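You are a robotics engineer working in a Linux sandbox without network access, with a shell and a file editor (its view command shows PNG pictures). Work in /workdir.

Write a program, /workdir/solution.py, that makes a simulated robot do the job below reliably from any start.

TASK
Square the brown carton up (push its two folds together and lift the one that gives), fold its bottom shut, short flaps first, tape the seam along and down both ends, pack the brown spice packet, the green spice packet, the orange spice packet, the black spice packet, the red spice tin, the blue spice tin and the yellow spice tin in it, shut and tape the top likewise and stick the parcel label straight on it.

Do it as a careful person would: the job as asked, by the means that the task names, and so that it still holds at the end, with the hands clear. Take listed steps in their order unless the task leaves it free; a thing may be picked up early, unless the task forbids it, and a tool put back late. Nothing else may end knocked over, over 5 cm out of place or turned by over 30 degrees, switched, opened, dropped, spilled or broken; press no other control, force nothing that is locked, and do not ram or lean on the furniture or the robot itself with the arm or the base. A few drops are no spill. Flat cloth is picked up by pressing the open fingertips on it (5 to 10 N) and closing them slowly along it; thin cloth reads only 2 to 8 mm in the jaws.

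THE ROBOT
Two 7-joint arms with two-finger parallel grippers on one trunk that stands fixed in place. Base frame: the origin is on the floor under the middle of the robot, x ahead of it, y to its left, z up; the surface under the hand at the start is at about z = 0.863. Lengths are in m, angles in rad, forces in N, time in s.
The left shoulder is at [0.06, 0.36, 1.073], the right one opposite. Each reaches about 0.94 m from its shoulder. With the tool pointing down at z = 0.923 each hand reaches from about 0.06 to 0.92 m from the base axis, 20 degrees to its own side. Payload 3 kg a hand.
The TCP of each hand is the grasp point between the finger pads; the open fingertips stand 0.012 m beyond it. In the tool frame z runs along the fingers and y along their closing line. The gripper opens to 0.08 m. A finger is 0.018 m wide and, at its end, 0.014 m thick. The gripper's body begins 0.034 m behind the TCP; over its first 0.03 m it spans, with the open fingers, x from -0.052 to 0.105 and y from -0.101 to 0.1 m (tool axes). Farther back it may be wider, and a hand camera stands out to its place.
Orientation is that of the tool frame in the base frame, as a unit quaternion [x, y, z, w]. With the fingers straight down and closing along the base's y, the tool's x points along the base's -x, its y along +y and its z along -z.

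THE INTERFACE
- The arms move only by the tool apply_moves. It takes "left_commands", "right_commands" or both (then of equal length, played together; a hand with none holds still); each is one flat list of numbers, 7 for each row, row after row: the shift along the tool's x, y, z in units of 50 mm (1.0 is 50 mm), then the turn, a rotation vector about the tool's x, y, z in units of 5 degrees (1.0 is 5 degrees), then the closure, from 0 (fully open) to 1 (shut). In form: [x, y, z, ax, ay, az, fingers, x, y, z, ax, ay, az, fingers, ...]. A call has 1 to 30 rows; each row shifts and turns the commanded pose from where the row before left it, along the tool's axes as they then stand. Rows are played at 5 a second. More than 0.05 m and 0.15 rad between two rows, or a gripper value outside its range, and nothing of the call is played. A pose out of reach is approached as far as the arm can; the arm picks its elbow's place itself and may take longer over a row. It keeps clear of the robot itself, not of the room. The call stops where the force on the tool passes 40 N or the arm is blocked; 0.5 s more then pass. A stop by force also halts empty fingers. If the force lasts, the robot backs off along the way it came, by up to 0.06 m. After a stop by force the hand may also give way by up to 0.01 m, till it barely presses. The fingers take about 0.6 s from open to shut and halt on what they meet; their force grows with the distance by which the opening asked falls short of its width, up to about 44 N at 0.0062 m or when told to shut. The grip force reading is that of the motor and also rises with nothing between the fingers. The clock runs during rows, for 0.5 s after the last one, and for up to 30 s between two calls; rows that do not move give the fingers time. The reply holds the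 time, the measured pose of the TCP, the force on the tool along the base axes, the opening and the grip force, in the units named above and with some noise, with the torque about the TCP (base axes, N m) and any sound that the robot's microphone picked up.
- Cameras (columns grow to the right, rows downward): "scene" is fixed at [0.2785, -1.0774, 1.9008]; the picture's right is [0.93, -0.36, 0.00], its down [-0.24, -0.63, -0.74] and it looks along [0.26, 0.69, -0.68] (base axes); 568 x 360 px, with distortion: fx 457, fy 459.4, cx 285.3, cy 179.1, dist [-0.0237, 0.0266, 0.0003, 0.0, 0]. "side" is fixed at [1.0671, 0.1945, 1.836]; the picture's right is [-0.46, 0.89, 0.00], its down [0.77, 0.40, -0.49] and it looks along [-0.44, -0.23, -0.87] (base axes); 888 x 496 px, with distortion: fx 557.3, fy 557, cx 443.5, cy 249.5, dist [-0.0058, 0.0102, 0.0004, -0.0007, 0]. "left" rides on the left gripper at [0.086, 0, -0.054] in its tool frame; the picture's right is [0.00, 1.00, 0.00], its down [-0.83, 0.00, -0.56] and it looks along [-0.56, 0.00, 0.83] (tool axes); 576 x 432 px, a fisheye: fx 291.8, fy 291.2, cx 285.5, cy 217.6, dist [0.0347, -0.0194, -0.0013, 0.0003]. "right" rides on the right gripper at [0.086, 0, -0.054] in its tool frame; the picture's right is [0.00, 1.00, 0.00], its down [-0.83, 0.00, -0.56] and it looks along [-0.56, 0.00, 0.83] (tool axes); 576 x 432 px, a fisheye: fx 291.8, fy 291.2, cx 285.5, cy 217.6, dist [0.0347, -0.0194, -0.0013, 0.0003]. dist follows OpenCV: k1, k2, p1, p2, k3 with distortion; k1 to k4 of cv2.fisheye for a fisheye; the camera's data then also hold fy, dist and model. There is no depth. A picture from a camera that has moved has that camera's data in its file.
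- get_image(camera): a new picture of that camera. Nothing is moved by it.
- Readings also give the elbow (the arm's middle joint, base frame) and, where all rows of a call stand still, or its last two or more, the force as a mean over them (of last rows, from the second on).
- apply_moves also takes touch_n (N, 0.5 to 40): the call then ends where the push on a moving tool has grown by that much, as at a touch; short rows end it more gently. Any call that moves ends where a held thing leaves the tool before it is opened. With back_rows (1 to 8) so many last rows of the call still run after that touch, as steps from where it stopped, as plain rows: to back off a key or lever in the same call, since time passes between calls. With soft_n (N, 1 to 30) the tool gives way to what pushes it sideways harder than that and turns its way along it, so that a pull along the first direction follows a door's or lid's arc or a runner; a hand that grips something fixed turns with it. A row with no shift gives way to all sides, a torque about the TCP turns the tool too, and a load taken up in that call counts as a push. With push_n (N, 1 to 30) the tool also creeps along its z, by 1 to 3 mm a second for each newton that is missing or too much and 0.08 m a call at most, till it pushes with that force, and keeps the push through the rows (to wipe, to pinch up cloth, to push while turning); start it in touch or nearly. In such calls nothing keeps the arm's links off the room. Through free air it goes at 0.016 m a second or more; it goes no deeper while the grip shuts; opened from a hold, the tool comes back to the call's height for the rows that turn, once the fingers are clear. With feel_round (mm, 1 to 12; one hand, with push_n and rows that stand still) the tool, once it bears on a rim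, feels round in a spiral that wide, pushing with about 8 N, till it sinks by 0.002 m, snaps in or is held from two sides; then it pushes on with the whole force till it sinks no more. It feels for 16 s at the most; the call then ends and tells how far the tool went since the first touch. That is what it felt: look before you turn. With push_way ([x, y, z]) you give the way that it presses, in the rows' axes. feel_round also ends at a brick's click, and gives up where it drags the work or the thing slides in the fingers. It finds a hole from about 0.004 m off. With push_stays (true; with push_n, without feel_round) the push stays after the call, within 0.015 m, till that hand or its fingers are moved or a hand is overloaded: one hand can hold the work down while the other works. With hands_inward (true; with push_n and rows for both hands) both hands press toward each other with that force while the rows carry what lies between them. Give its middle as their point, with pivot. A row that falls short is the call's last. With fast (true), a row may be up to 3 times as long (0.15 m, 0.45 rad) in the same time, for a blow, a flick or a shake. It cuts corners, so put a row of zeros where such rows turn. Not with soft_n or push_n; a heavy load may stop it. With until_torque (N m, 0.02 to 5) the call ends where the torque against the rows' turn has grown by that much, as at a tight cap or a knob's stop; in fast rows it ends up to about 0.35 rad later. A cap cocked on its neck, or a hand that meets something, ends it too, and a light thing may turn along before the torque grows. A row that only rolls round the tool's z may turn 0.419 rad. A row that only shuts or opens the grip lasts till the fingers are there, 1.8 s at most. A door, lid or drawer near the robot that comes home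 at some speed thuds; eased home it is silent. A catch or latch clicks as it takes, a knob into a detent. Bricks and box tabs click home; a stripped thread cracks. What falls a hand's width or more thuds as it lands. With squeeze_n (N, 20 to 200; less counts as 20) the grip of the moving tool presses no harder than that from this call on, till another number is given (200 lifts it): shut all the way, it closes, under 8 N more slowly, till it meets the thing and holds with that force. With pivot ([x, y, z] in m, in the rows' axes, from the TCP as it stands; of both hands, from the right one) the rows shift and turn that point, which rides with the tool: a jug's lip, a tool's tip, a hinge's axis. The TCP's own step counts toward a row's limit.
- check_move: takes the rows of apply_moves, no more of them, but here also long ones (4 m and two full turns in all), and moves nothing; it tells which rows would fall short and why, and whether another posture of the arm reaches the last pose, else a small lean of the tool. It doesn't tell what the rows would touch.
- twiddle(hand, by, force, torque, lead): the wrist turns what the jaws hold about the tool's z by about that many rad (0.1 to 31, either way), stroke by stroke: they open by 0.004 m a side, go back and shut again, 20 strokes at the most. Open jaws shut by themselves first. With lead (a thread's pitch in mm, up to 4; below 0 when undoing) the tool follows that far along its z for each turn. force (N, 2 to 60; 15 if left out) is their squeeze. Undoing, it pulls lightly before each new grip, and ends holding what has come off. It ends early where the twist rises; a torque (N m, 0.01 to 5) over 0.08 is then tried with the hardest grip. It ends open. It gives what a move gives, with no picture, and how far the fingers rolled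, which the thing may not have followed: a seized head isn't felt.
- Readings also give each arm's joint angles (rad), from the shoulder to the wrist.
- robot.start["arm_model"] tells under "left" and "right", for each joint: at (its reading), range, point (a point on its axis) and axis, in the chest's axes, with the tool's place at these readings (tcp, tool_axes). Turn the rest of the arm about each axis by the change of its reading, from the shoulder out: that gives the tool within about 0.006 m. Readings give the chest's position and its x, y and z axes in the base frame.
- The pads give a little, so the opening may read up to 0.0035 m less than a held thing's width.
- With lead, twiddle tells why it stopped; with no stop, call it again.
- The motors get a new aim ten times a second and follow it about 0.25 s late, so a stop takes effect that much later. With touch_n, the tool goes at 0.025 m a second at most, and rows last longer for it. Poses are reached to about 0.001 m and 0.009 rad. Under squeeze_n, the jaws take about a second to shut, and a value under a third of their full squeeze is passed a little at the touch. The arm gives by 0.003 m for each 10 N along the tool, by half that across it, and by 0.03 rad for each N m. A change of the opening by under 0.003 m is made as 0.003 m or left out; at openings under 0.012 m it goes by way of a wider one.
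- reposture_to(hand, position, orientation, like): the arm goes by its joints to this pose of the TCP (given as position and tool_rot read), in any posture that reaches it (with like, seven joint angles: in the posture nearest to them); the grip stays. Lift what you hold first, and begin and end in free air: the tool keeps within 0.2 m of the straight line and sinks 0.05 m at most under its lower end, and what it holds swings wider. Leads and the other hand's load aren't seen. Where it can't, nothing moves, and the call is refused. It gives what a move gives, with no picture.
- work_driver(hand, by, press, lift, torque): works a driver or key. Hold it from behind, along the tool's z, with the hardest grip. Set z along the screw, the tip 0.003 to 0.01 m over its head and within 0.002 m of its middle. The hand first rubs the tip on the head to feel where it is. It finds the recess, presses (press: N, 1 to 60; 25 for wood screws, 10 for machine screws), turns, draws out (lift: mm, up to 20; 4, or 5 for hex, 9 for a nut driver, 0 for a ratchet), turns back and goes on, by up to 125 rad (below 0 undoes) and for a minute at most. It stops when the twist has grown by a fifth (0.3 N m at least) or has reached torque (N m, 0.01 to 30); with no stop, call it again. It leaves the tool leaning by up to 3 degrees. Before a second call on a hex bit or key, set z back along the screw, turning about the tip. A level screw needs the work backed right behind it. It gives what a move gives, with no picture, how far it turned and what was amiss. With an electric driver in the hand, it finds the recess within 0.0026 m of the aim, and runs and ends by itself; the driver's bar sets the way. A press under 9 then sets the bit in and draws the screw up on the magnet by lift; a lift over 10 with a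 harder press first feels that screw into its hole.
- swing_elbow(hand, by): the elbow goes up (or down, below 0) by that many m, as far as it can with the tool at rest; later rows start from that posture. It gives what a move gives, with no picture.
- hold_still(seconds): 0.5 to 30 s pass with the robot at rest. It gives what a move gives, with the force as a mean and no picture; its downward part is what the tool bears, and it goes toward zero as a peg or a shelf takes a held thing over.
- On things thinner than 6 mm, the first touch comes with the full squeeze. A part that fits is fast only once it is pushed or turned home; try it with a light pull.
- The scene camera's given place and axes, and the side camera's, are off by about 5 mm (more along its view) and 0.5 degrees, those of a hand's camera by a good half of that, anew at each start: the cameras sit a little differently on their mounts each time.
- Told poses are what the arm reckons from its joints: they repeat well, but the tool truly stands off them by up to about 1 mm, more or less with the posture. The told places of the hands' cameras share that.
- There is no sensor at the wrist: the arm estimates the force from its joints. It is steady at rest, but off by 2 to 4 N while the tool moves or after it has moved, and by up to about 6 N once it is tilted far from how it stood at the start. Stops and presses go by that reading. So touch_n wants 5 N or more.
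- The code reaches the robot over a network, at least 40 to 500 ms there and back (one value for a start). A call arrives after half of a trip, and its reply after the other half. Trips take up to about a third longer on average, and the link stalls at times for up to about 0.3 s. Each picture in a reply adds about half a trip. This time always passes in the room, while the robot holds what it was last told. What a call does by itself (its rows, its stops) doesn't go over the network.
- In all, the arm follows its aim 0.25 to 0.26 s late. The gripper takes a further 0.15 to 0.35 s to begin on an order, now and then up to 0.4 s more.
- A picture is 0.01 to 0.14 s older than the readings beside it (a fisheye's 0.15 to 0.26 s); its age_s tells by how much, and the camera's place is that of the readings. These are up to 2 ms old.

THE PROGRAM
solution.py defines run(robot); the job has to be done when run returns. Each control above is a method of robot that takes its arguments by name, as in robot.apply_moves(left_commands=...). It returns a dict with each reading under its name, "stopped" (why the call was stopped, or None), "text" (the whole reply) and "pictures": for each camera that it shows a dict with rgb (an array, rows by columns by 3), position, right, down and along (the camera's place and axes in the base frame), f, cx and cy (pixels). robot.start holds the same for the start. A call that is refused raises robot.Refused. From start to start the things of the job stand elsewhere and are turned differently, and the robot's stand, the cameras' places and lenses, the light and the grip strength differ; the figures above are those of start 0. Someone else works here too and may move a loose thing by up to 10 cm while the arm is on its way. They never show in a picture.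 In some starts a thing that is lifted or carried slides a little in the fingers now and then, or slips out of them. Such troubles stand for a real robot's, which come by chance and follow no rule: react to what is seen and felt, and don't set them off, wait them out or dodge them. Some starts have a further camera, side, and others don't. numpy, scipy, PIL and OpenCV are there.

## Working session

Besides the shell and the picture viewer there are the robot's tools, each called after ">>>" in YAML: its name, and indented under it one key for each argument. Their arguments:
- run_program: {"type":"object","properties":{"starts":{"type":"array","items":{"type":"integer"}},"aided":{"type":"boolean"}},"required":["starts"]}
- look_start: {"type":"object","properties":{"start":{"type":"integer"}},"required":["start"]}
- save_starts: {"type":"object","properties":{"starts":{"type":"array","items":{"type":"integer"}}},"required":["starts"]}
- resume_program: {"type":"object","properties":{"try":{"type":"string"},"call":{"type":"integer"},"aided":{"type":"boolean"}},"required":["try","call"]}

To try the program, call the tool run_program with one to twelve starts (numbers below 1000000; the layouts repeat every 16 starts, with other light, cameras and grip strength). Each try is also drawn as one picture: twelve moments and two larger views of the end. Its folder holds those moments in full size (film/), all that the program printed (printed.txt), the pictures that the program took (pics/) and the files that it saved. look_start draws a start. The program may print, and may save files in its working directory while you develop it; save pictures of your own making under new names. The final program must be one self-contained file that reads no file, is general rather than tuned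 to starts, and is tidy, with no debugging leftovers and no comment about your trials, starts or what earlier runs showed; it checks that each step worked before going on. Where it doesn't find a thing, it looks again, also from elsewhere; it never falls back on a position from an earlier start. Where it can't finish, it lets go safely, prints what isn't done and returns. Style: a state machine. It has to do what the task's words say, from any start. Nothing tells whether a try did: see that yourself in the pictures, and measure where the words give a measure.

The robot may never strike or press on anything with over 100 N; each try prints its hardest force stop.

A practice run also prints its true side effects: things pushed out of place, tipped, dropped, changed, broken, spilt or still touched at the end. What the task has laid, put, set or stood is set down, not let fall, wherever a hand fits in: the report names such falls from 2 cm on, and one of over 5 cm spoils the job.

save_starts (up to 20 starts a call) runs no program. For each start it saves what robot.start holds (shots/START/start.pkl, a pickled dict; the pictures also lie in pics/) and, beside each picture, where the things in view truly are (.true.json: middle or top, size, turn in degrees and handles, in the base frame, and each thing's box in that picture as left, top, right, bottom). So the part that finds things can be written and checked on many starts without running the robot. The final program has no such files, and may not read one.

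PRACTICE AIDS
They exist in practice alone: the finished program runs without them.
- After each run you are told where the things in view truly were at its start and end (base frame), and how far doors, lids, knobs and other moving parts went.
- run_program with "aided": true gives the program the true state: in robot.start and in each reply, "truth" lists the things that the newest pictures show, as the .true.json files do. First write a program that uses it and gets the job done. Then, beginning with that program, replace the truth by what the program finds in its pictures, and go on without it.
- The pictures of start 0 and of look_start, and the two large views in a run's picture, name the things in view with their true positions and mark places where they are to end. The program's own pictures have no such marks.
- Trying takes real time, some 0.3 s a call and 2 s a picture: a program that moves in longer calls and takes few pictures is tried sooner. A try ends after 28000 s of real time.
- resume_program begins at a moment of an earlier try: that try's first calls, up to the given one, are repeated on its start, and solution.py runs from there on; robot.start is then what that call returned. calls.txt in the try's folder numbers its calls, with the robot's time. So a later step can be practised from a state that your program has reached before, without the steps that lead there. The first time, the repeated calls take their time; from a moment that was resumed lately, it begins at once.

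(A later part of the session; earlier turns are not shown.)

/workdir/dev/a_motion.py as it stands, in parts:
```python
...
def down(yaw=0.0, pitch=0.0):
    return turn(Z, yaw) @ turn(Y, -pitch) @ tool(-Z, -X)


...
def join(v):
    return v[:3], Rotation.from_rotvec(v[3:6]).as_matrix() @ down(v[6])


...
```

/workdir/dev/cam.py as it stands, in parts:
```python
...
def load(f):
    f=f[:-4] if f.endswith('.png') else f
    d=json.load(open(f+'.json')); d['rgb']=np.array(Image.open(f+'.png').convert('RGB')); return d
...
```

```bash
cd /workdir && for r in 007 008 012 040 041; do echo "=== $r"; d=$(ls -d runs/${r}_*); awk '/^def run/{p=1} p' $d/solution.py; done; cat dev/cam.py dev/kin.py dev/lay.py dev/mont.py dev/lg.sh dev/last.sh
```

```text
=== 007
def run(robot):
    r=Log(robot); a=Arms(r); T=0.863
    c=r.truth['brown carton']; yaw=c['yaw']; e=turn(Z,yaw)@X; f=np.cross(Z,e)
    C=np.array(c['centre']); C[2]=T
    Lf=C-0.12*e; Rf=C+0.29*e
    RL=tool(-Z,-e); RR=turn(f,-6)@tool(-Z,e)
    a.move(left=[(Lf-0.02*e+0.15*Z,RL,0.05),(Lf-0.02*e+0.05*Z,RL)],right=[(Rf+0.02*e+0.15*Z,RR,0.05),(Rf+0.02*e+0.05*Z,RR)])
    a.move(left=[(Lf-0.02*e+0.0135*Z,RL)],right=[(Rf+0.02*e+0.015*Z,RR)],speed=0.05)
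    r.get_image(camera='scene')
    pl=Lf-0.002*e+0.0135*Z; pr=Rf+0.002*e+0.015*Z
    a.move(left=[(pl,RL)],right=[(pr,RR)],speed=0.02)
    for j in (0.003,0.006,0.009):
        a.move(left=[(pl+j*Z,RL)],right=[(pr+j*Z,RR)],speed=0.01)
    a.move(left=[(pl+0.009*Z,RL)],right=[(pr+0.02*Z,RR)],speed=0.02)
    a.move(left=[(pl+0.004*Z,RL)],right=[(pr+0.04*Z,RR)],speed=0.02)
    a.move(left=[(pl+0.002*Z,RL)],right=[(pr+0.06*Z,RR)],speed=0.02)
    def at(th):
        t=math.radians(th); return pl+(0.009+0.2395+0.171*math.cos(t)+0.0035*math.sin(t)+0.009)*e+(0.171*math.sin(t)-0.006)*Z
    a.move(left=[(pl+0.002*Z,RL)],right=[(at(28),RR)],speed=0.03)
    for th in (35,45,55,62):
        a.move(left=[(pl+0.002*Z,turn(f,-min(17,max(0,th-40)))@RL)],right=[(at(th),RR)],speed=0.04)
    r.get_image(camera='scene'); r.get_image(camera='left'); r.get_image(camera='right')
    for th in (55,45,35,25):
        a.move(right=[(at(th),RR)],speed=0.04)
    r.hold_still(seconds=10)
    r.get_image(camera='scene')
=== 008
def run(robot):
    r=Log(robot); a=Arms(r); T=0.863
    c=r.truth['brown carton']; yaw=c['yaw']; e=turn(Z,yaw)@X; f=np.cross(Z,e)
    C=np.array(c['centre']); C[2]=T
    B=C+0.1195*e+0.0035*Z
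    RL=tool(-Z,-e); RR=tool(-Z,e)
    def at(ph):
        tau=float(np.interp(ph,[0,45,60,100,130,150],[0,0,10,36,56,70])); h=float(np.interp(ph,[0,55,65,100,130,150],[0.003,0.003,0.012,0.07,0.115,0.14]))
        g=math.asin(h/0.2395); w=math.radians(ph)-g; t=math.radians(tau)
        A=B+0.2395*(-math.cos(g)*e+math.sin(g)*Z); Cc=B+0.171*(math.cos(w)*e+math.sin(w)*Z)
        pl=A-0.012*(math.cos(t)*e+math.sin(t)*Z); pl[2]=max(pl[2],T+0.0145+0.009*math.sin(t))
        return (pl,turn(f,-tau)@RL),(Cc+0.012*e-0.002*Z,RR)
    def path(p0,p1):
        P=[at(x) for x in np.linspace(p0,p1,int(abs(p1-p0)/2.5)+1)[1:]]
        a.move(left=[p[0] for p in P],right=[p[1] for p in P],speed=0.06); log('   phi',p1)
    seq=[62,70,80,90,100,90,80,70,60,50,40,70,100,115,130,120,110,100,90,80,70]
    for p0,p1 in zip(seq,seq[1:]):
        path(p0,p1)
        if p1 in (100,130): r.get_image(camera='scene')
    r.hold_still(seconds=20)
    r.get_image(camera='scene')
=== 012
def run(robot):
    r=Log(robot); a=Arms(r); T=0.863
    C=np.array([0.591,0.0,T]); e=turn(Z,-101)@X; b=np.cross(e,Z); ph=math.radians(76.2)
    w=e*math.cos(ph)+Z*math.sin(ph)
    pit=45
    d=-b*math.cos(math.radians(pit))-Z*math.sin(math.radians(pit))
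    R=tool(d,Z)
    PL=C-0.1215*e+0.0035*Z+0.12*w+(0.1355-0.010)*b
    PR=PL+0.243*e
    J=lambda: log(a.last['left_joint angles'],a.last['right_joint angles'])
    a.go('left',a.aim['left'][0]+0.2*Z-0.02*e)
    a.move(left=[(PL+0.02*b+0.22*Z-0.05*e,tool(-Z,-e),0.08)],right=[(PR+0.02*b+0.22*Z+0.05*e,tool(-Z,e),0.08)])
    a.move(left=[(PL+0.02*b+0.22*Z-0.03*e,tool(-Z,-b))],right=[(PR+0.02*b+0.22*Z+0.03*e,tool(-Z,-b))])
    a.move(left=[(PL+0.04*b+0.10*Z,R)],right=[(PR+0.04*b+0.10*Z,R)])
    J()
    a.move(left=[(PL+0.035*b+0.02*Z,R)],right=[(PR+0.035*b+0.02*Z,R)])
    J()
    r.get_image(camera='scene');r.get_image(camera='left')
    a.move(left=[(PL,R)],right=[(PR,R)],speed=0.08)
    J()
    # square while closing
    sh=-0.12*math.cos(ph)*e+0.12*(1-math.sin(ph))*Z
    a.move(left=[(PL,R,0.02),(PL+sh,R,0.008),(PL+sh,R,0.0),(PL+sh,R,0.0)],right=[(PR,R,0.02),(PR+sh,R,0.008),(PR+sh,R,0.0),(PR+sh,R,0.0)],speed=0.05)
    a.move(left=[(None,None)]*4,right=[(None,None)]*4)
    r.get_image(camera='scene');r.get_image(camera='left')
    M=C+0.089*Z
    rel={h:(a.aim[h][0]-M,a.aim[h][1]) for h in HANDS}
    M2=np.array([0.50,-0.03,T+0.1355+0.01])
    def at(m,Q): return {h:(m+Q@rel[h][0],Q@rel[h][1]) for h in HANDS}
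    steps=[at(M+0.03*Z,np.eye(3))]
    for k in range(1,10):
        t=k/9; ang=90*t
        z=T+0.1355*math.sin(math.radians(ang))+0.089*math.cos(math.radians(ang))+0.025
        m=M+(M2-M)*t; m[2]=z
        steps.append(at(m,turn(Z,11*t)@turn(e,-ang)))
    for s in (steps[:1],steps[1:4],steps[4:7],steps[7:]):
        a.move(**{h:[q[h] for q in s] for h in HANDS},speed=0.08,spin=0.4)
        J()
        r.get_image(camera='scene')
    a.move(**{h:[(a.aim[h][0]-0.022*Z,None)] for h in HANDS},speed=0.03)
    r.get_image(camera='scene');r.get_image(camera='left')
    for t in r.truth.values():
        if 'carton' in t['name']: log({k:v for k,v in t.items() if k not in('box','moves','shut_open')})
=== 040
def run(robot):
    r=Log(robot); j=Job(r); A=j.arms
    f=turn(Z,-3)@X; c=np.array([0.671,-0.505,0.938]); tip=c-(0.057-0.013)*f
    A.travel(right=[([0.6,-0.45,1.12],down()),(*lab(tip-0.04*f+0.06*Z,f,45),0.04),lab(tip-0.04*f,f,45)]); joints(A)
    look(r,A,'left',[0.6,-0.16,1.1],[0.65,-0.5,0.95],False); joints(A)
    A.trim('right')
    A.move(right=[lab(tip,f,45)],speed=0.05)
    r.get_image(camera='right'); r.get_image(camera='left')
    A.move(right=[(None,None,0.0)]*5)
    r.get_image(camera='right'); dump(r)
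    A.move(right=[lab(tip+0.015*Z,f,45)],speed=0.03)
    r.get_image(camera='right')
    A.move(right=[lab(tip+0.04*Z,f,45)],speed=0.03)
    r.get_image(camera='right')
    A.move(right=[lab(tip+0.12*Z,f,45)],speed=0.05)
    r.hold_still(seconds=1)
    r.get_image(camera='right'); r.get_image(camera='left'); dump(r)
=== 041
def run(robot):
    r=Log(robot); j=Job(r); A=j.arms
    A.grip['right']=1.0
    box=Box((0.537,0.018),170.3,0.105); f=-box.d
    F=box.at(-0.052,-0.04,0)
    look(r,A,'left',[0.6,0.3,1.09],[0.53,0,0.97],False)
    A.travel(right=[lab(np.array([0.58,-0.4,1.13]),X,45),lab(F-0.059*f+0.14*Z,f,45)],speed=0.15); joints(A)
    A.trim('right')
    r.get_image(camera='left'); dl(r)
    A.move(right=[lab(F-0.059*f+0.083*Z,f,45)],speed=0.04)
    r.get_image(camera='left'); dl(r)
    A.move(right=[lab(F-0.078*f+0.06*Z,f,45),lab(F-0.087*f+0.042*Z,f,45)],speed=0.03)
    r.get_image(camera='left'); dl(r)
    A.move(right=[lab(F-0.0915*f+0.028*Z,f,48),lab(F-0.092*f+0.019*Z,f,50)],speed=0.02)
    r.get_image(camera='left'); r.get_image(camera='right'); dl(r)
    A.move(right=[(None,None,0.014)]*4)
    r.get_image(camera='right'); dl(r)
    A.move(right=[lab(F-0.12*f+0.03*Z,f,50)],speed=0.03)
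    r.get_image(camera='right'); dl(r)
    A.move(right=[lab(F-0.15*f+0.07*Z,f,50)],speed=0.05)
    r.get_image(camera='left'); dl(r)
import json, numpy as np, cv2
from PIL import Image
def load(f):
    f=f[:-4] if f.endswith('.png') else f
    d=json.load(open(f+'.json')); d['rgb']=np.array(Image.open(f+'.png').convert('RGB')); return d
def project(c,P):
    P=np.asarray(P,float); d=P-np.array(c['position'])
    x,y,z=d@np.array(c['right']),d@np.array(c['down']),d@np.array(c['along'])
    k=c['dist']
    if c['model']=='fisheye':
        r=np.hypot(x,y); th=np.arctan2(r,z); t2=th*th
        s=th*(1+t2*(k[0]+t2*(k[1]+t2*(k[2]+t2*k[3]))))/np.maximum(r,1e-9); u,v=x*s,y*s; ok=th<1.12
    else:
        ok=z>0.02; z=np.maximum(z,0.02); a,b=x/z,y/z; r2=a*a+b*b; ok&=r2<1.5
        s=1+r2*(k[0]+r2*(k[1]+r2*k[4])); u=a*s+2*k[2]*a*b+k[3]*(r2+2*a*a); v=b*s+k[2]*(r2+2*b*b)+2*k[3]*a*b
    return np.stack([np.where(ok,u*c['f']+c['cx'],-99),np.where(ok,v*c['fy']+c['cy'],-99)],-1)
def ray(c,uv):
    p=np.array(uv,float).reshape(-1,1,2); K=np.array([[c['f'],0,c['cx']],[0,c['fy'],c['cy']],[0,0,1]])
    q=(cv2.fisheye.undistortPoints(p,K,np.array(c['dist'],float)) if c['model']=='fisheye' else cv2.undistortPoints(p,K,np.array(c['dist'],float))).reshape(-1,2)
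    d=q[:,:1]*np.array(c['right'])+q[:,1:]*np.array(c['down'])+np.array(c['along']); return d/np.linalg.norm(d,axis=1,keepdims=True)
def plane(c,o,a,b,na,nb,res):
    "image with rows along a, columns along b, from origin o"
    i,j=np.mgrid[0:na,0:nb]; P=np.array(o)+i[...,None]*res*np.array(a)+j[...,None]*res*np.array(b)
    m=project(c,P).astype(np.float32); return cv2.remap(c['rgb'],m[...,0],m[...,1],cv2.INTER_CUBIC)
def top(c,z,x0,x1,y0,y1,res,grid=None):
    im=plane(c,[x1,y1,z],[-1,0,0],[0,-1,0],int(round((x1-x0)/res)),int(round((y1-y0)/res)),res).copy()
    if grid:
        o=im.copy()
        for x in np.arange(np.ceil(x0/grid),x1/grid)*grid:
            r=int(round((x1-x)/res)); cv2.line(o,(0,r),(im.shape[1],r),(0,255,255),1); cv2.putText(im,'%.2f'%x,(0,r-2),0,0.35,(255,0,0)); cv2.putText(o,'%.2f'%x,(0,r-2),0,0.35,(255,0,0))
        for y in np.arange(np.ceil(y0/grid),y1/grid)*grid:
            r=int(round((y1-y)/res)); cv2.line(o,(r,0),(r,im.shape[0]),(0,255,255),1); cv2.putText(im,'%.2f'%y,(r+1,10),0,0.35,(255,0,0)); cv2.putText(o,'%.2f'%y,(r+1,10),0,0.35,(255,0,0))
        im=cv2.addWeighted(im,0.7,o,0.3,0)
    return im
def save(f,ims,cols):
    h=max(i.shape[0] for i in ims); w=max(i.shape[1] for i in ims); W=np.zeros((h*((len(ims)+cols-1)//cols),w*cols,3),np.uint8)
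    for k,i in enumerate(ims): W[(k//cols)*h:(k//cols)*h+i.shape[0],(k%cols)*w:(k%cols)*w+i.shape[1]]=i if i.ndim==3 else i[...,None]
    Image.fromarray(W).save(f)
import pickle,numpy as np,math
from scipy.spatial.transform import Rotation as Ro
_s=pickle.load(open('/workdir/shots/12/start.pkl','rb'))
CH=np.array(_s['chest position'])
def rot(a,t):
    x,y,z=a; c,s=math.cos(t),math.sin(t); C=1-c
    return np.array([[c+x*x*C,x*y*C-z*s,x*z*C+y*s],[y*x*C+z*s,c+y*y*C,y*z*C-x*s],[z*x*C-y*s,z*y*C+x*s,c+z*z*C]])
class Arm:
    def __init__(s,h):
        m=_s['arm_model'][h]; s.at=np.array(m['at']); s.ax=np.array(m['axis']); s.ax/=np.linalg.norm(s.ax,axis=1)[:,None]
        s.pt=np.array(m['point'])+CH; s.tcp=np.array(m['tcp'])+CH; s.R=Ro.from_matrix(np.array(m['tool_axes']).T).as_matrix(); s.rg=np.array(m['range']); s.h=h
    def fk(s,q):
        R=np.eye(3); t=np.zeros(3); P=[];A=[]
        for i in range(7):
            P.append(R@s.pt[i]+t); A.append(R@s.ax[i])
            Q=rot(s.ax[i],q[i]-s.at[i]); t=t+R@(s.pt[i]-Q@s.pt[i]); R=R@Q
        return R@s.tcp+t,R@s.R,np.array(P),np.array(A)
    def ik(s,p,R,q,it=60,pull=0.0):
        q=np.array(q,float); mid=s.rg.mean(1); half=(s.rg[:,1]-s.rg[:,0])/2
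        for k in range(it):
            c,C,P,A=s.fk(q); e=np.r_[p-c,0.3*Ro.from_matrix(R@C.T).as_rotvec()]
            if np.linalg.norm(e)<2e-4 and (pull==0 or k>10): return q,True
            J=np.r_[np.cross(A,c-P).T,0.3*A.T]; Ji=J.T@np.linalg.inv(J@J.T+1e-4*np.eye(6))
            d=Ji@e
            if pull and k<10:
                u=(q-mid)/half; d+=(np.eye(7)-Ji@J)@(-pull*u**7)
            m=np.abs(d).max(); q=np.clip(q+d*min(1,0.4/max(m,1e-9)),s.rg[:,0],s.rg[:,1])
        return q,np.linalg.norm(e)<1e-3
    def margin(s,q): return np.minimum(q-s.rg[:,0],s.rg[:,1]-q).min()
    def sols(s,p,R,n=40,seed=0):
        g=np.random.default_rng(seed); o=[]
        for _ in range(n):
            q,ok=s.ik(p,R,g.uniform(s.rg[:,0],s.rg[:,1]),pull=0.3)
            if ok: o.append(q)
        return sorted(o,key=lambda q:-s.margin(q))
    def show(s,q):
        c,C,P,A=s.fk(q); return 'q=%s m=%.2f elb=%s wr=%s'%(np.round(q,2).tolist(),s.margin(q),np.round(P[3],2).tolist(),np.round(P[4],2).tolist())
ARM={h:Arm(h) for h in('left','right')}
def follow(h,poses,q,pull=0.2):
    a=ARM[h]; o=[]
    for p,R in poses:
        q,ok=a.ik(np.array(p,float),R,q,pull=pull); o.append((q,ok))
    return o
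def balls(h,q):
    "spheres (centre, radius) covering the arm"
    c,C,P,A=ARM[h].fk(q); o=[]
    def seg(p,q,r,n): o.extend((p+(q-p)*t,r) for t in np.linspace(0,1,n))
    seg(P[1]-[0,0,0.25],P[1],0.07,3); seg(P[1],P[2],0.065,5); seg(P[2],P[3],0.065,2)
    f=P[4]-A[4]*np.dot(P[4]-P[3],A[4]); seg(P[3],f,0.062,2); seg(f,P[4],0.058,7)
    w=c-0.207*C[:,2]; seg(P[4],w,0.058,2); seg(w-0.04*C[:,2],c-0.12*C[:,2],0.047,4)
    seg(c+C@[0,-0.075,-0.068],c+C@[0,0.075,-0.068],0.033,5); o.append((c+C@[0.09,0,-0.066],0.026)); o.append((c+C@[-0.04,0,-0.063],0.024)); o.append((c+C@[0,0,-0.01],0.02))
    return np.array([x[0] for x in o]),np.array([x[1] for x in o])
def gap(a,b): return (np.linalg.norm(a[0][:,None]-b[0][None],axis=2)-a[1][:,None]-b[1][None]).min()
import sys; sys.path.insert(0,'/workdir/dev')
from cam import *
import pickle
def mosaic(s,z=0.863,x0=0.15,x1=1.1,y0=-0.8,y1=0.65,res=0.002):
    acc=None
    ims=[]
    for n in ('left','right'):
        c=load(f'shots/{s}/pics/000_{n}.png')
        ims.append((top(c,z,x0,x1,y0,y1,res),c))
    H,W=ims[0][0].shape[:2]
    yy=y1-np.arange(W)*res
    mid=(ims[0][1]['position'][1]+ims[1][1]['position'][1])/2
    im=np.where((yy>mid)[None,:,None],ims[0][0],ims[1][0]).copy()
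    o=im.copy()
    for x in np.arange(0.2,1.1,0.1):
        r=int(round((x1-x)/res)); cv2.line(o,(0,r),(W,r),(0,255,255),1); cv2.putText(im,'%.1f'%x,(0,r-2),0,0.4,(255,255,0)); cv2.putText(o,'%.1f'%x,(0,r-2),0,0.4,(255,255,0))
    for y in np.arange(-0.7,0.65,0.1):
        r=int(round((y1-y)/res)); cv2.line(o,(r,0),(r,H),(0,255,255),1); cv2.putText(im,'%.1f'%y,(r+1,H-4),0,0.4,(255,255,0)); cv2.putText(o,'%.1f'%y,(r+1,H-4),0,0.4,(255,255,0))
    im=cv2.addWeighted(im,0.75,o,0.25,0); cv2.putText(im,str(s),(30,30),0,1,(255,0,0),2)
    return im
if __name__=='__main__':
    save('v/m.png',[mosaic(int(s)) for s in sys.argv[1:]],2)
import sys,glob
from PIL import Image, ImageDraw
# usage: mont.py out cols scale files... ; suffix :r rotates
out,cols,sc=sys.argv[1],int(sys.argv[2]),float(sys.argv[3])
ims=[]
for f in sys.argv[4:]:
    r=f.endswith(':r'); f=f[:-2] if r else f
    im=Image.open(f).convert('RGB')
    if r: im=im.rotate(180)
    im=im.resize((int(im.width*sc),int(im.height*sc)),Image.LANCZOS)
    ImageDraw.Draw(im).text((4,4),f.split('/')[-1],fill=(255,255,0)); ims.append(im)
w=max(i.width for i in ims);h=max(i.height for i in ims)
W=Image.new('RGB',(w*cols,h*((len(ims)+cols-1)//cols)))
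for k,im in enumerate(ims): W.paste(im,((k%cols)*w,(k//cols)*h))
W.save(out)
#!/bin/bash
# compact log of a run: lg.sh [run] 
d=${1:-$(/workdir/dev/last.sh)}
cat $d/log.txt | sed 's/[a-z]*f=-\?0.0 *//g; s/ [blr]w=[0-9.]*\( .*[lr]w=\)/\1/; s/ lw=[0-9.]*\( .*rw=\)/\1/' | cut -c1-${W:-230}
#!/bin/bash
ls -d /workdir/runs/* | sort | tail -1
```

```bash
cd /workdir && ls runs | tr '\n' ' '; ls runs/044_start17 runs/044_start17/pics; awk '/^def run/{p=1} p' runs/045_start*/solution.py | head -90
```

```text
002_start13 003_start13 004_start12 005_start12 006_start12 007_start12 008_start12 009_start12 010_start12 011_start12 012_start12 013_start12 014_start12 015_start12 016_start12 017_start12 018_start12 019_start12 020_start12 021_start12 022_start12 023_start12 024_start12 025_start12 026_start12 027_start12 028_start12 029_start12 030_start12 031_start12 032_start12 033_start12 034_start12 035_start12 036_start12 037_start12 038_start12 039_start12 040_start12 041_start12 043_start16 044_start17 044_start18 044_start19 044_start20 044_start21 044_start22 044_start23 044_start24 045_start18 045_start19 045_start21 045_start24 runs/044_start17:
calls.txt
film
film.png
log.txt
pics
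printed.txt
shots.pkl
solution.py

runs/044_start17/pics:
000_left.json
000_left.png
000_right.json
000_right.png
000_scene.json
000_scene.png
000_side.json
000_side.png
002_left.json
002_left.png
003_right.json
003_right.png
006_left.json
006_left.png
007_right.json
007_right.png
009_right.json
009_right.png
012_right.json
012_right.png
015_right.json
015_right.png
018_right.json
018_right.png
022_right.json
022_right.png
029_right.json
029_right.png
032_left.json
032_left.png
039_left.json
039_left.png
044_left.json
044_left.png
051_left.json
051_left.png
056_left.json
056_left.png
063_left.json
063_left.png
068_left.json
068_left.png
075_left.json
075_left.png
080_left.json
080_left.png
086_left.json
086_left.png
093_right.json
093_right.png
099_right.json
099_right.png
101_right.json
101_right.png
def run(robot):
    r=Log(robot); j=Job(r); A=j.arms; r.abort=False; r.quiet=True
    r.brief=lambda:''
    def rel(h,name,tag):
        r.get_image(camera=h); p,R=A.pose(h)
        c=[t for t in r.now if t['name']==name]
        if not c: r.get_image(camera='scene'); c=[t for t in r.now if t['name']==name]
        if not c: log(tag,'unseen'); return
        t=min(c,key=lambda t:np.linalg.norm(t['centre']-p))
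        log(tag,'t%.0f'%A.last['t'],f3(R.T@(t['centre']-p)*1000,0),'tilt',t['tilt'],'grip',A.last[h+'_grip_force'],A.opening(h)); return t
    A.travel(left=[view('left',[0.40,0.24,1.33],20)],right=[view('right',[0.55,-0.36,1.3],20)])
    r.get_image(camera='left'); P=[t for t in r.now if t['name']=='spice packet' and t['centre'][0]<0.78]+[t for t in r.now if t['name']=='spice tin'][:1]
    r.get_image(camera='right'); g=r.truth['red tape gun']; G=turn(Z,g['yaw']); o=np.array(g['centre'])-G@[0.097,0.017,0]
    for t in P[-3:]*2:
        p=np.array([*t['centre'][:2],TABLE+0.018]); R=down(wrap(t['yaw'],-30,180))
        A.travel(left=[(p+0.1*Z,R,0.06),(p+0.04*Z,R)])
        if A.move(left=[(p,R)],touch_n=10)['stopped']: A.go('left',p+0.1*Z); continue
        A.move(left=[(None,None,0.0)]*4,squeeze_n=20)
        if A.opening('left')<0.03: log('moved'); A.go('left',p+0.1*Z,opening=0.06); continue
        rel('left',t['name'],'took')
        for k in range(5):
            if A.move(left=[(p+0.2*Z-0.1*Y,R),(p+0.2*Z,R)])['stopped']: break
            rel('left',t['name'],'  ')
        else:
            A.go('left',p+0.04*Z); A.move(left=[(p+0.001*Z,R)],touch_n=8); A.move(left=[(None,None,0.06)]*3+[(p+0.1*Z,R)])
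    A.travel(left=[view('left',[0.40,0.3,1.3],20)])
    R=G@down(0,13); gp=o+G@[0.052,0,-0.004]
    A.travel(right=[(gp+0.15*Z,R,0.05),(gp+0.035*Z,R)]); A.go('right',gp,touch_n=8)
    A.move(right=[(None,None,0.0)]*4,squeeze_n=200); rel('right','red tape gun','gun')
    for k in range(4):
        A.move(right=[(gp+0.2*Z,R),(gp+0.1*Z,R)]); rel('right','red tape gun','  ')
    box=Box((0.535,0.02),170,0.15); Q=j.gun_pose(box,0,0,90)[1]@turn(Y,13); V=j.gun_pose(box,0,0,20)[1]@turn(Y,13)
    A.travel(right=[([0.52,-0.3,1.2],None),([0.55,-0.2,1.25],Q),([0.55,-0.1,1.22],V)]); joints(A)
    for k in range(5):
        A.move(right=[([0.5,-0.05,1.2],V),([0.55,-0.1,1.22],V)]); rel('right','red tape gun','  v')
    A.travel(right=[([0.55,-0.2,1.25],Q),([0.5,-0.33,1.2],R),(gp+0.04*Z,R)]); rel('right','red tape gun','  back')
    A.go('right',gp+0.001*Z,touch_n=8); A.move(right=[(None,None,0.05)]*3+[(gp+0.15*Z,R)])
import math
import numpy as np
import cv2
from scipy.spatial.transform import Rotation

X, Y, Z = np.eye(3)
HANDS = ("left", "right")


def unit(v):
    v = np.asarray(v, float)
    return v / np.linalg.norm(v)


def turn(axis, deg):
    return Rotation.from_rotvec(unit(axis) * math.radians(deg)).as_matrix()


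def tool(along, camera):
    """Tool axes with the fingers pointing along `along` and the camera on the side `camera`."""
    z = unit(along)
    x = unit(np.asarray(camera, float) - z * np.dot(camera, z))
    return np.column_stack([x, np.cross(z, x), z])


def down(yaw=0.0, pitch=0.0):
    return turn(Z, yaw) @ turn(Y, -pitch) @ tool(-Z, -X)


SHOULDER = {"left": np.array([0.06, 0.36, 1.073]), "right": np.array([0.06, -0.36, 1.073])}


def wrap(deg, middle=0.0, period=360.0):
    return (deg - middle + period / 2) % period - period / 2 + middle


def heading(v):
    return math.degrees(math.atan2(v[1], v[0]))


def easy_yaw(hand, p):
    """The yaw at which the last joint stands in the middle of its range."""
    return heading(p - SHOULDER[hand]) + (-45 if hand == "left" else 45)


def split(hand, p, R):
    """A pose as seven numbers that can be blended without passing the wrist's limit: place, tilt and yaw."""
    axis = np.cross(-Z, R[:, 2])
    tilt = axis / max(np.linalg.norm(axis), 1e-9) * math.acos(np.clip(-R[2, 2], -1, 1))
    camera = Rotation.from_rotvec(-tilt).apply(R[:, 0])
    return np.array([*p, *tilt, wrap(heading(-camera), easy_yaw(hand, p))])
```

```bash
cd /workdir
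python3 dev/lay.py 0 1 2 3 4 5 && cp v/m.png v/m1.png && python3 dev/lay.py 6 7 8 9 10 11 && cp v/m.png v/m2.png; python3 - <<'E'
import json,glob
for s in range(16):
    T={}
    L=[]
    for f in glob.glob(f'/workdir/shots/{s}/pics/*.true.json'):
        for t in json.load(open(f)) if isinstance(json.load(open(f)),list) else json.load(open(f)).get('things',[]):
            k=(t['name'],tuple(round(x,2) for x in t.get('centre',t.get('top',[0]))))
            T[k]=t
    if s==0: print(sorted(set(k[0] for k in T)))
    print(s,' '.join('%s(%.2f,%.2f;%s)'%(k[0].replace('spice ','').replace('brown ','')[:6],k[1][0],k[1][1],'%.0f'%T[k]['yaw'] if 'yaw' in T[k] and 'tin' not in k[0] else '') for k in sorted(T) if k[0] in('brown carton','spice packet','spice tin','parcel label','red tape gun') ))
E
```

```text
['brown carton', 'brown carton back bottom flap', 'brown carton back top flap', 'brown carton back wall', 'brown carton front bottom flap', 'brown carton inside', 'brown carton right bottom flap', 'brown carton right wall', 'parcel label', 'spice packet', 'spice tin']
0 carton(0.64,-0.03;-95) parcel(0.66,-0.55;-79) packet(0.61,0.19;-136) packet(0.62,0.36;15) packet(0.71,0.17;-159) packet(0.78,0.32;28) tin(0.41,0.14;) tin(0.44,0.25;) tin(0.50,0.38;)
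1 carton(0.63,-0.12;-58) parcel(0.77,-0.65;-81) packet(0.42,0.05;24) packet(0.66,0.18;-171) packet(0.78,0.15;-98) packet(0.87,0.29;-166) tin(0.47,0.27;) tin(0.61,0.09;) tin(0.62,0.31;)
2 carton(0.69,-0.02;-90) parcel(0.75,-0.59;-89) packet(0.63,0.36;-154) packet(0.73,0.16;-81) packet(0.82,0.23;-5) packet(0.91,0.15;-33) tin(0.44,0.21;) tin(0.59,0.22;) tin(0.67,0.28;)
3 carton(0.56,-0.07;-160) parcel(0.70,-0.51;-82) packet(0.48,0.28;118) packet(0.53,0.16;-87) packet(0.72,0.09;-144) packet(0.76,0.35;143) tin(0.50,0.45;) tin(0.62,0.27;) tin(0.65,0.35;)
4 carton(0.63,-0.02;-91) parcel(0.68,-0.55;-93) packet(0.53,0.30;166) packet(0.58,0.19;-63) packet(0.74,0.24;-49) packet(0.83,0.34;168) tin(0.40,0.05;) tin(0.43,0.32;) tin(0.50,0.20;)
5 carton(0.53,-0.01;174) parcel(0.69,-0.54;-96) packet(0.54,0.23;-160) packet(0.58,0.37;-21) packet(0.77,0.39;91) packet(0.80,0.20;-88) tin(0.44,0.21;) tin(0.46,0.32;) tin(0.65,0.26;)
6 parcel(0.70,-0.57;-86) packet(0.57,0.28;103) packet(0.71,0.22;-28) packet(0.71,0.31;-5) packet(0.86,0.29;-109) tin(0.46,0.25;) tin(0.52,0.15;) tin(0.70,0.40;)
7 carton(0.66,0.05;-88) parcel(0.79,-0.48;-97) packet(0.66,0.41;-151) packet(0.71,0.30;-91) packet(0.77,0.42;178) packet(0.89,0.27;27) tin(0.48,0.20;) tin(0.57,0.30;) tin(0.63,0.22;)
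8 carton(0.62,-0.02;-53) parcel(0.69,-0.57;-87) red ta(0.67,-0.41;6) packet(0.69,0.23;6) packet(0.69,0.41;-150) packet(0.73,0.32;95) packet(0.79,0.15;-61) tin(0.51,0.19;) tin(0.55,0.35;) tin(0.60,0.26;)
9 carton(0.52,0.02;-170) parcel(0.68,-0.55;-94) packet(0.50,0.28;72) packet(0.70,0.20;146) packet(0.70,0.36;146) packet(0.73,0.09;162) tin(0.37,0.26;) tin(0.43,0.39;) tin(0.60,0.31;)
10 carton(0.59,-0.01;-83) parcel(0.76,-0.56;-87) packet(0.39,0.29;67) packet(0.59,0.16;-166) packet(0.73,0.35;74) packet(0.81,0.13;39) tin(0.53,0.28;) tin(0.62,0.28;) tin(0.68,0.20;)
11 parcel(0.68,-0.49;-106) red ta(0.58,-0.36;5) packet(0.49,0.44;-3) packet(0.60,0.34;151) packet(0.76,0.31;-59) packet(0.88,0.29;-171) tin(0.49,0.34;) tin(0.56,0.25;) tin(0.67,0.22;)
12 carton(0.60,0.06;-101) parcel(0.67,-0.51;-93) packet(0.47,0.27;-100) packet(0.47,0.42;10) packet(0.71,0.28;-146) packet(0.74,0.44;120) tin(0.36,0.23;) tin(0.39,0.14;) tin(0.60,0.30;)
13 carton(0.66,-0.01;-94) parcel(0.69,-0.55;-88) red ta(0.60,-0.38;12) packet(0.39,0.20;-85) packet(0.55,0.32;158) packet(0.70,0.41;-110) packet(0.88,0.27;15) tin(0.51,0.21;) tin(0.60,0.21;) tin(0.71,0.31;)
14 carton(0.64,-0.06;-80) parcel(0.68,-0.61;-89) packet(0.41,0.11;137) packet(0.70,0.32;-113) packet(0.77,0.14;167) packet(0.83,0.21;14) tin(0.56,0.30;) tin(0.58,0.18;) tin(0.68,0.22;)
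15 parcel(0.72,-0.56;-87) red ta(0.65,-0.37;5) packet(0.69,0.40;-150) packet(0.81,0.26;-168) packet(0.86,0.39;54) packet(0.92,0.27;106) tin(0.53,0.14;) tin(0.53,0.41;) tin(0.59,0.28;)
```

View /workdir/v/m1.png

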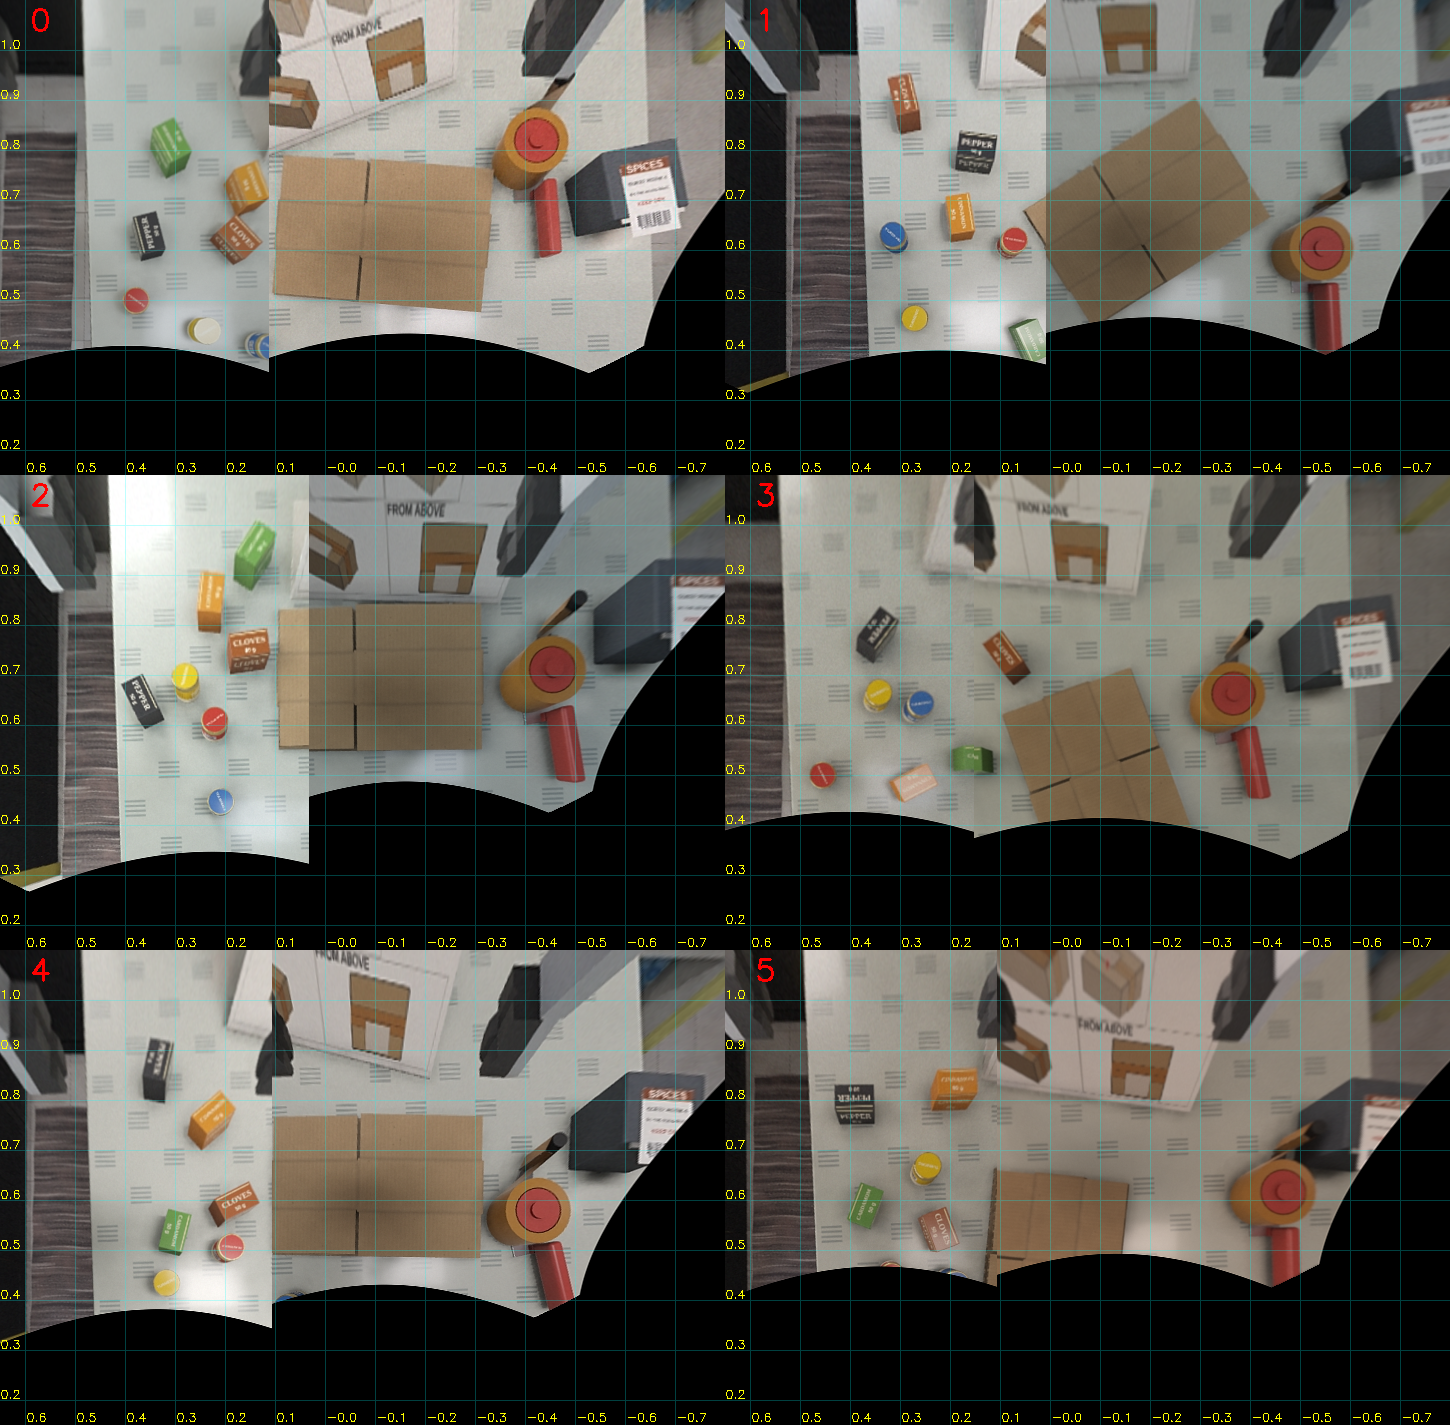

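View /workdir/v/m2.png

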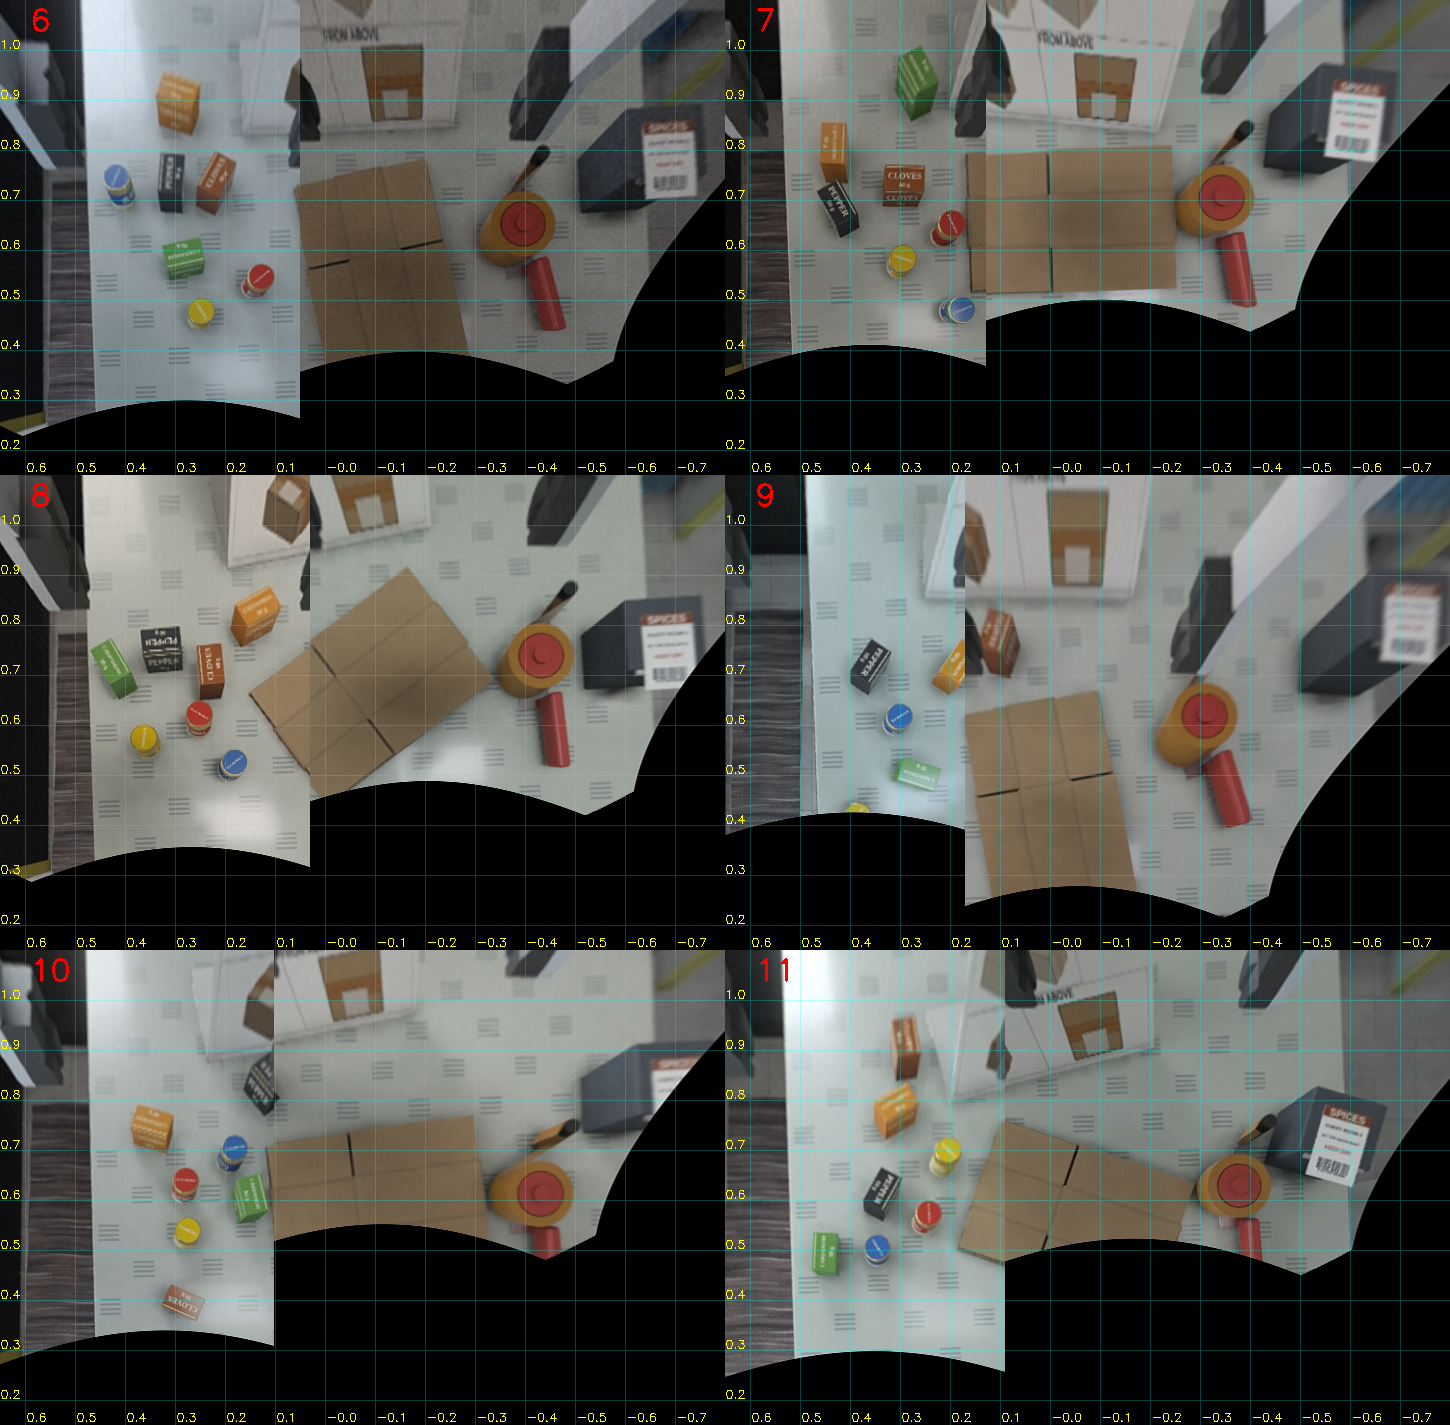

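```bash
cd /workdir && awk '/^def view/{p=1} p' runs/044_start17/solution.py | head -40; for s in 18 19 21 24; do echo $s; grep -E '^gun|back' runs/045_start$s/log.txt; done; python3 - <<'E'
import pickle
S=pickle.load(open('/workdir/runs/044_start17/shots.pkl','rb'))
print(len(S)); s=S[0]
print(type(s), s.keys() if isinstance(s,dict) else [type(x) for x in s])
for k,v in (s.items() if isinstance(s,dict) else enumerate(s)):
    print(k, str(v)[:900])
E
```

```text
def view(hand,eye,pitch):
    R=down(0,pitch-34); return np.array(eye,float)-R@[0.086,0,-0.054],R
def run(robot):
    r=Log(robot); j=Job(r); A=j.arms; r.abort=False
    r.brief=lambda:''
    shots=[]; known={}
    def shoot(h,tag):
        q=r.get_image(camera=h); p=q['pictures'][h]
        shots.append(dict(tag=tag,hand=h,pic={k:v for k,v in p.items() if k!='rgb'},truth=q.get('truth'),pose=(A.last[h+'_position'],A.last[h+'_tool_rot'],A.last[h+'_opening'])))
        for t in q.get('truth') or []:
            if 'centre' in t and not t['name'].startswith('brown carton '):
                c=np.array(t['centre']); k=known.setdefault(t['name'],[])
                if not any(np.linalg.norm(c-np.array(u['centre']))<0.003 for u in k):
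                    k.append(t); log('    new',tag,t['name'],t['centre'],t['yaw'],t['tilt'])
    A.travel(left=[view('left',[0.40,0.24,1.33],20)],right=[view('right',[0.40,-0.28,1.33],20)]); joints(A)
    for h in HANDS: shoot(h,'near')
    A.travel(left=[view('left',[0.62,0.2,1.27],25)],right=[view('right',[0.58,-0.36,1.27],20)]); joints(A)
    for h in HANDS: shoot(h,'far')
    g=known['red tape gun'][0]; G=turn(Z,g['yaw']); o=np.array(g['centre'])-G@[0.097,0.017,0]
    A.travel(right=[(o+G@GRIP+0.12*Z,G@GUN_TOOL,0.05)],left=[view('left',[0.5,0.3,1.3],20)]); shoot('right','gun')
    A.go('right',o+G@GRIP+0.03*Z); shoot('right','gunlow')
    if np.linalg.norm(np.array(r.truth['red tape gun']['centre'])-g['centre'])<0.003:
      if not A.go('right',o+G@GRIP,touch_n=10)['stopped']:
        A.move(right=[(None,None,0.0)]*4); shoot('right','gunheld')
        A.go('right',o+G@GRIP+0.1*Z); shoot('right','gunup')
        A.move(right=[(o+G@GRIP+0.3*Z,None),(o+G@GRIP+0.1*Z,None)]*3); shoot('right','gunup')
        A.go('right',o+G@GRIP+0.04*Z); A.go('right',o+G@GRIP+0.002*Z,touch_n=10)
    A.move(right=[(None,None,0.05)]*3+[(o+0.2*Z,None)])
    l=np.array(known['parcel label'][0]['centre'])
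    A.travel(right=[(l+[-0.02,0,0.15],down(),0.08)]); shoot('right','label')
    for t in known['spice tin'][:3]+[p for p in known['spice packet'] if p['centre'][0]<0.72][:2]:
        p=np.array([*t['centre'][:2],TABLE+0.038]); R=down(0 if 'tin' in t['name'] else wrap(t['yaw'],-30,180))
        A.travel(left=[(p+0.09*Z,R,0.07)]); shoot('left','item')
        if not any(u['name']==t['name'] and np.linalg.norm(np.array(u['centre'])-t['centre'])<0.003 for u in r.now): continue
        A.move(left=[(p+0.025*Z,R)]); A.move(left=[(p,R)],touch_n=10)
        A.move(left=[(None,None,0.0)]*4,squeeze_n=20)
        A.move(left=[(p+0.25*Z,R),(p+0.25*Z-0.1*Y,R),(p+0.25*Z,R),(p+0.03*Z,R)]); shoot('left','held')
        A.move(left=[(p+0.001*Z,R)],touch_n=10); A.move(left=[(None,None,0.07)]*3+[(p+0.09*Z,R)])
    c=known['brown carton'][-1]; e=turn(Z,c['yaw'])@X; m=np.array([*c['centre'][:2],TABLE])+0.085*e
    A.travel(left=[view('left',[0.45,0.3,1.3],20)])
18
gun t215 (-44,17,6) tilt 0 grip 20.7 0.0221
  back t258 (-43,17,9) tilt 3 grip 21.4 0.0221
19
gun t174 (-44,18,6) tilt 0 grip 32.9 0.0221
  back t207 (-44,18,6) tilt 1 grip 32.8 0.0221
21
gun t151 (-45,17,6) tilt 0 grip 23.5 0.022
  back t189 (-45,17,9) tilt 3 grip 23.0 0.022
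24
gun t113 (-46,17,5) tilt 0 grip 35.9 0.022
  back t149 (-46,17,6) tilt 0 grip 36.5 0.022
23
<class 'dict'> dict_keys(['tag', 'hand', 'pic', 'truth', 'pose'])
tag near
hand left
pic {'position': array([0.3996, 0.2402, 1.3303]), 'right': array([-0.0015,  1.    ,  0.001 ]), 'down': array([0.9381, 0.001 , 0.3466]), 'along': array([ 0.3466,  0.0014, -0.9381]), 'f': 291.8, 'cx': 285.5, 'cy': 217.6, 'fy': 291.2, 'dist': array([ 0.0347, -0.0194, -0.0013,  0.0003]), 'model': 'fisheye', 'age_s': 0.227}
truth [{'name': 'brown carton', 'centre': [0.629, -0.116, 0.865], 'size': [0.24, 0.101, 0.004], 'yaw': -58.0, 'tilt': 0, 'foot_top_z': [0.863, 0.866]}, {'name': 'spice packet', 'centre': [0.874, 0.287, 0.882], 'size': [0.07, 0.044, 0.038], 'yaw': -166.0, 'tilt': 0, 'foot_top_z': [0.863, 0.901]}, {'name': 'brown carton inside', 'top': [0.591, -0.14, 0.951], 'size': [0.228, 0.158], 'yaw': -58.0}, {'name': 'spice packet', 'centre': [0.425, 0.051, 0.882], 'size': [0.07, 0.044, 0.038], 'yaw': 24.0, 'tilt': 0, 'foot_top_z': [0.863, 0.901]}, {'name': 'spice packet', 'centre': [0.657, 0.184, 0.882], 'size': [0.07, 0.044, 0.038], 'yaw': -171.0, 'tilt': 0, 'foot_top_z': [0.863, 0.901]}, {'name': 'spice packet', 'centre': [0.781, 0.154, 0.882], 'size': [0.07, 0.044, 0.038], 'yaw': -98.0, 'tilt': 0, 'foot_top_z': [0.863, 0.901]}, {'name': 'spice tin', 'centre': [0.608, 0.086, 0.882], 'size': [0.048, 0.048
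pose ([0.4698, 0.2398, 1.257], [-0.001, 0.993, 0.001, -0.119], 0.0801)
```

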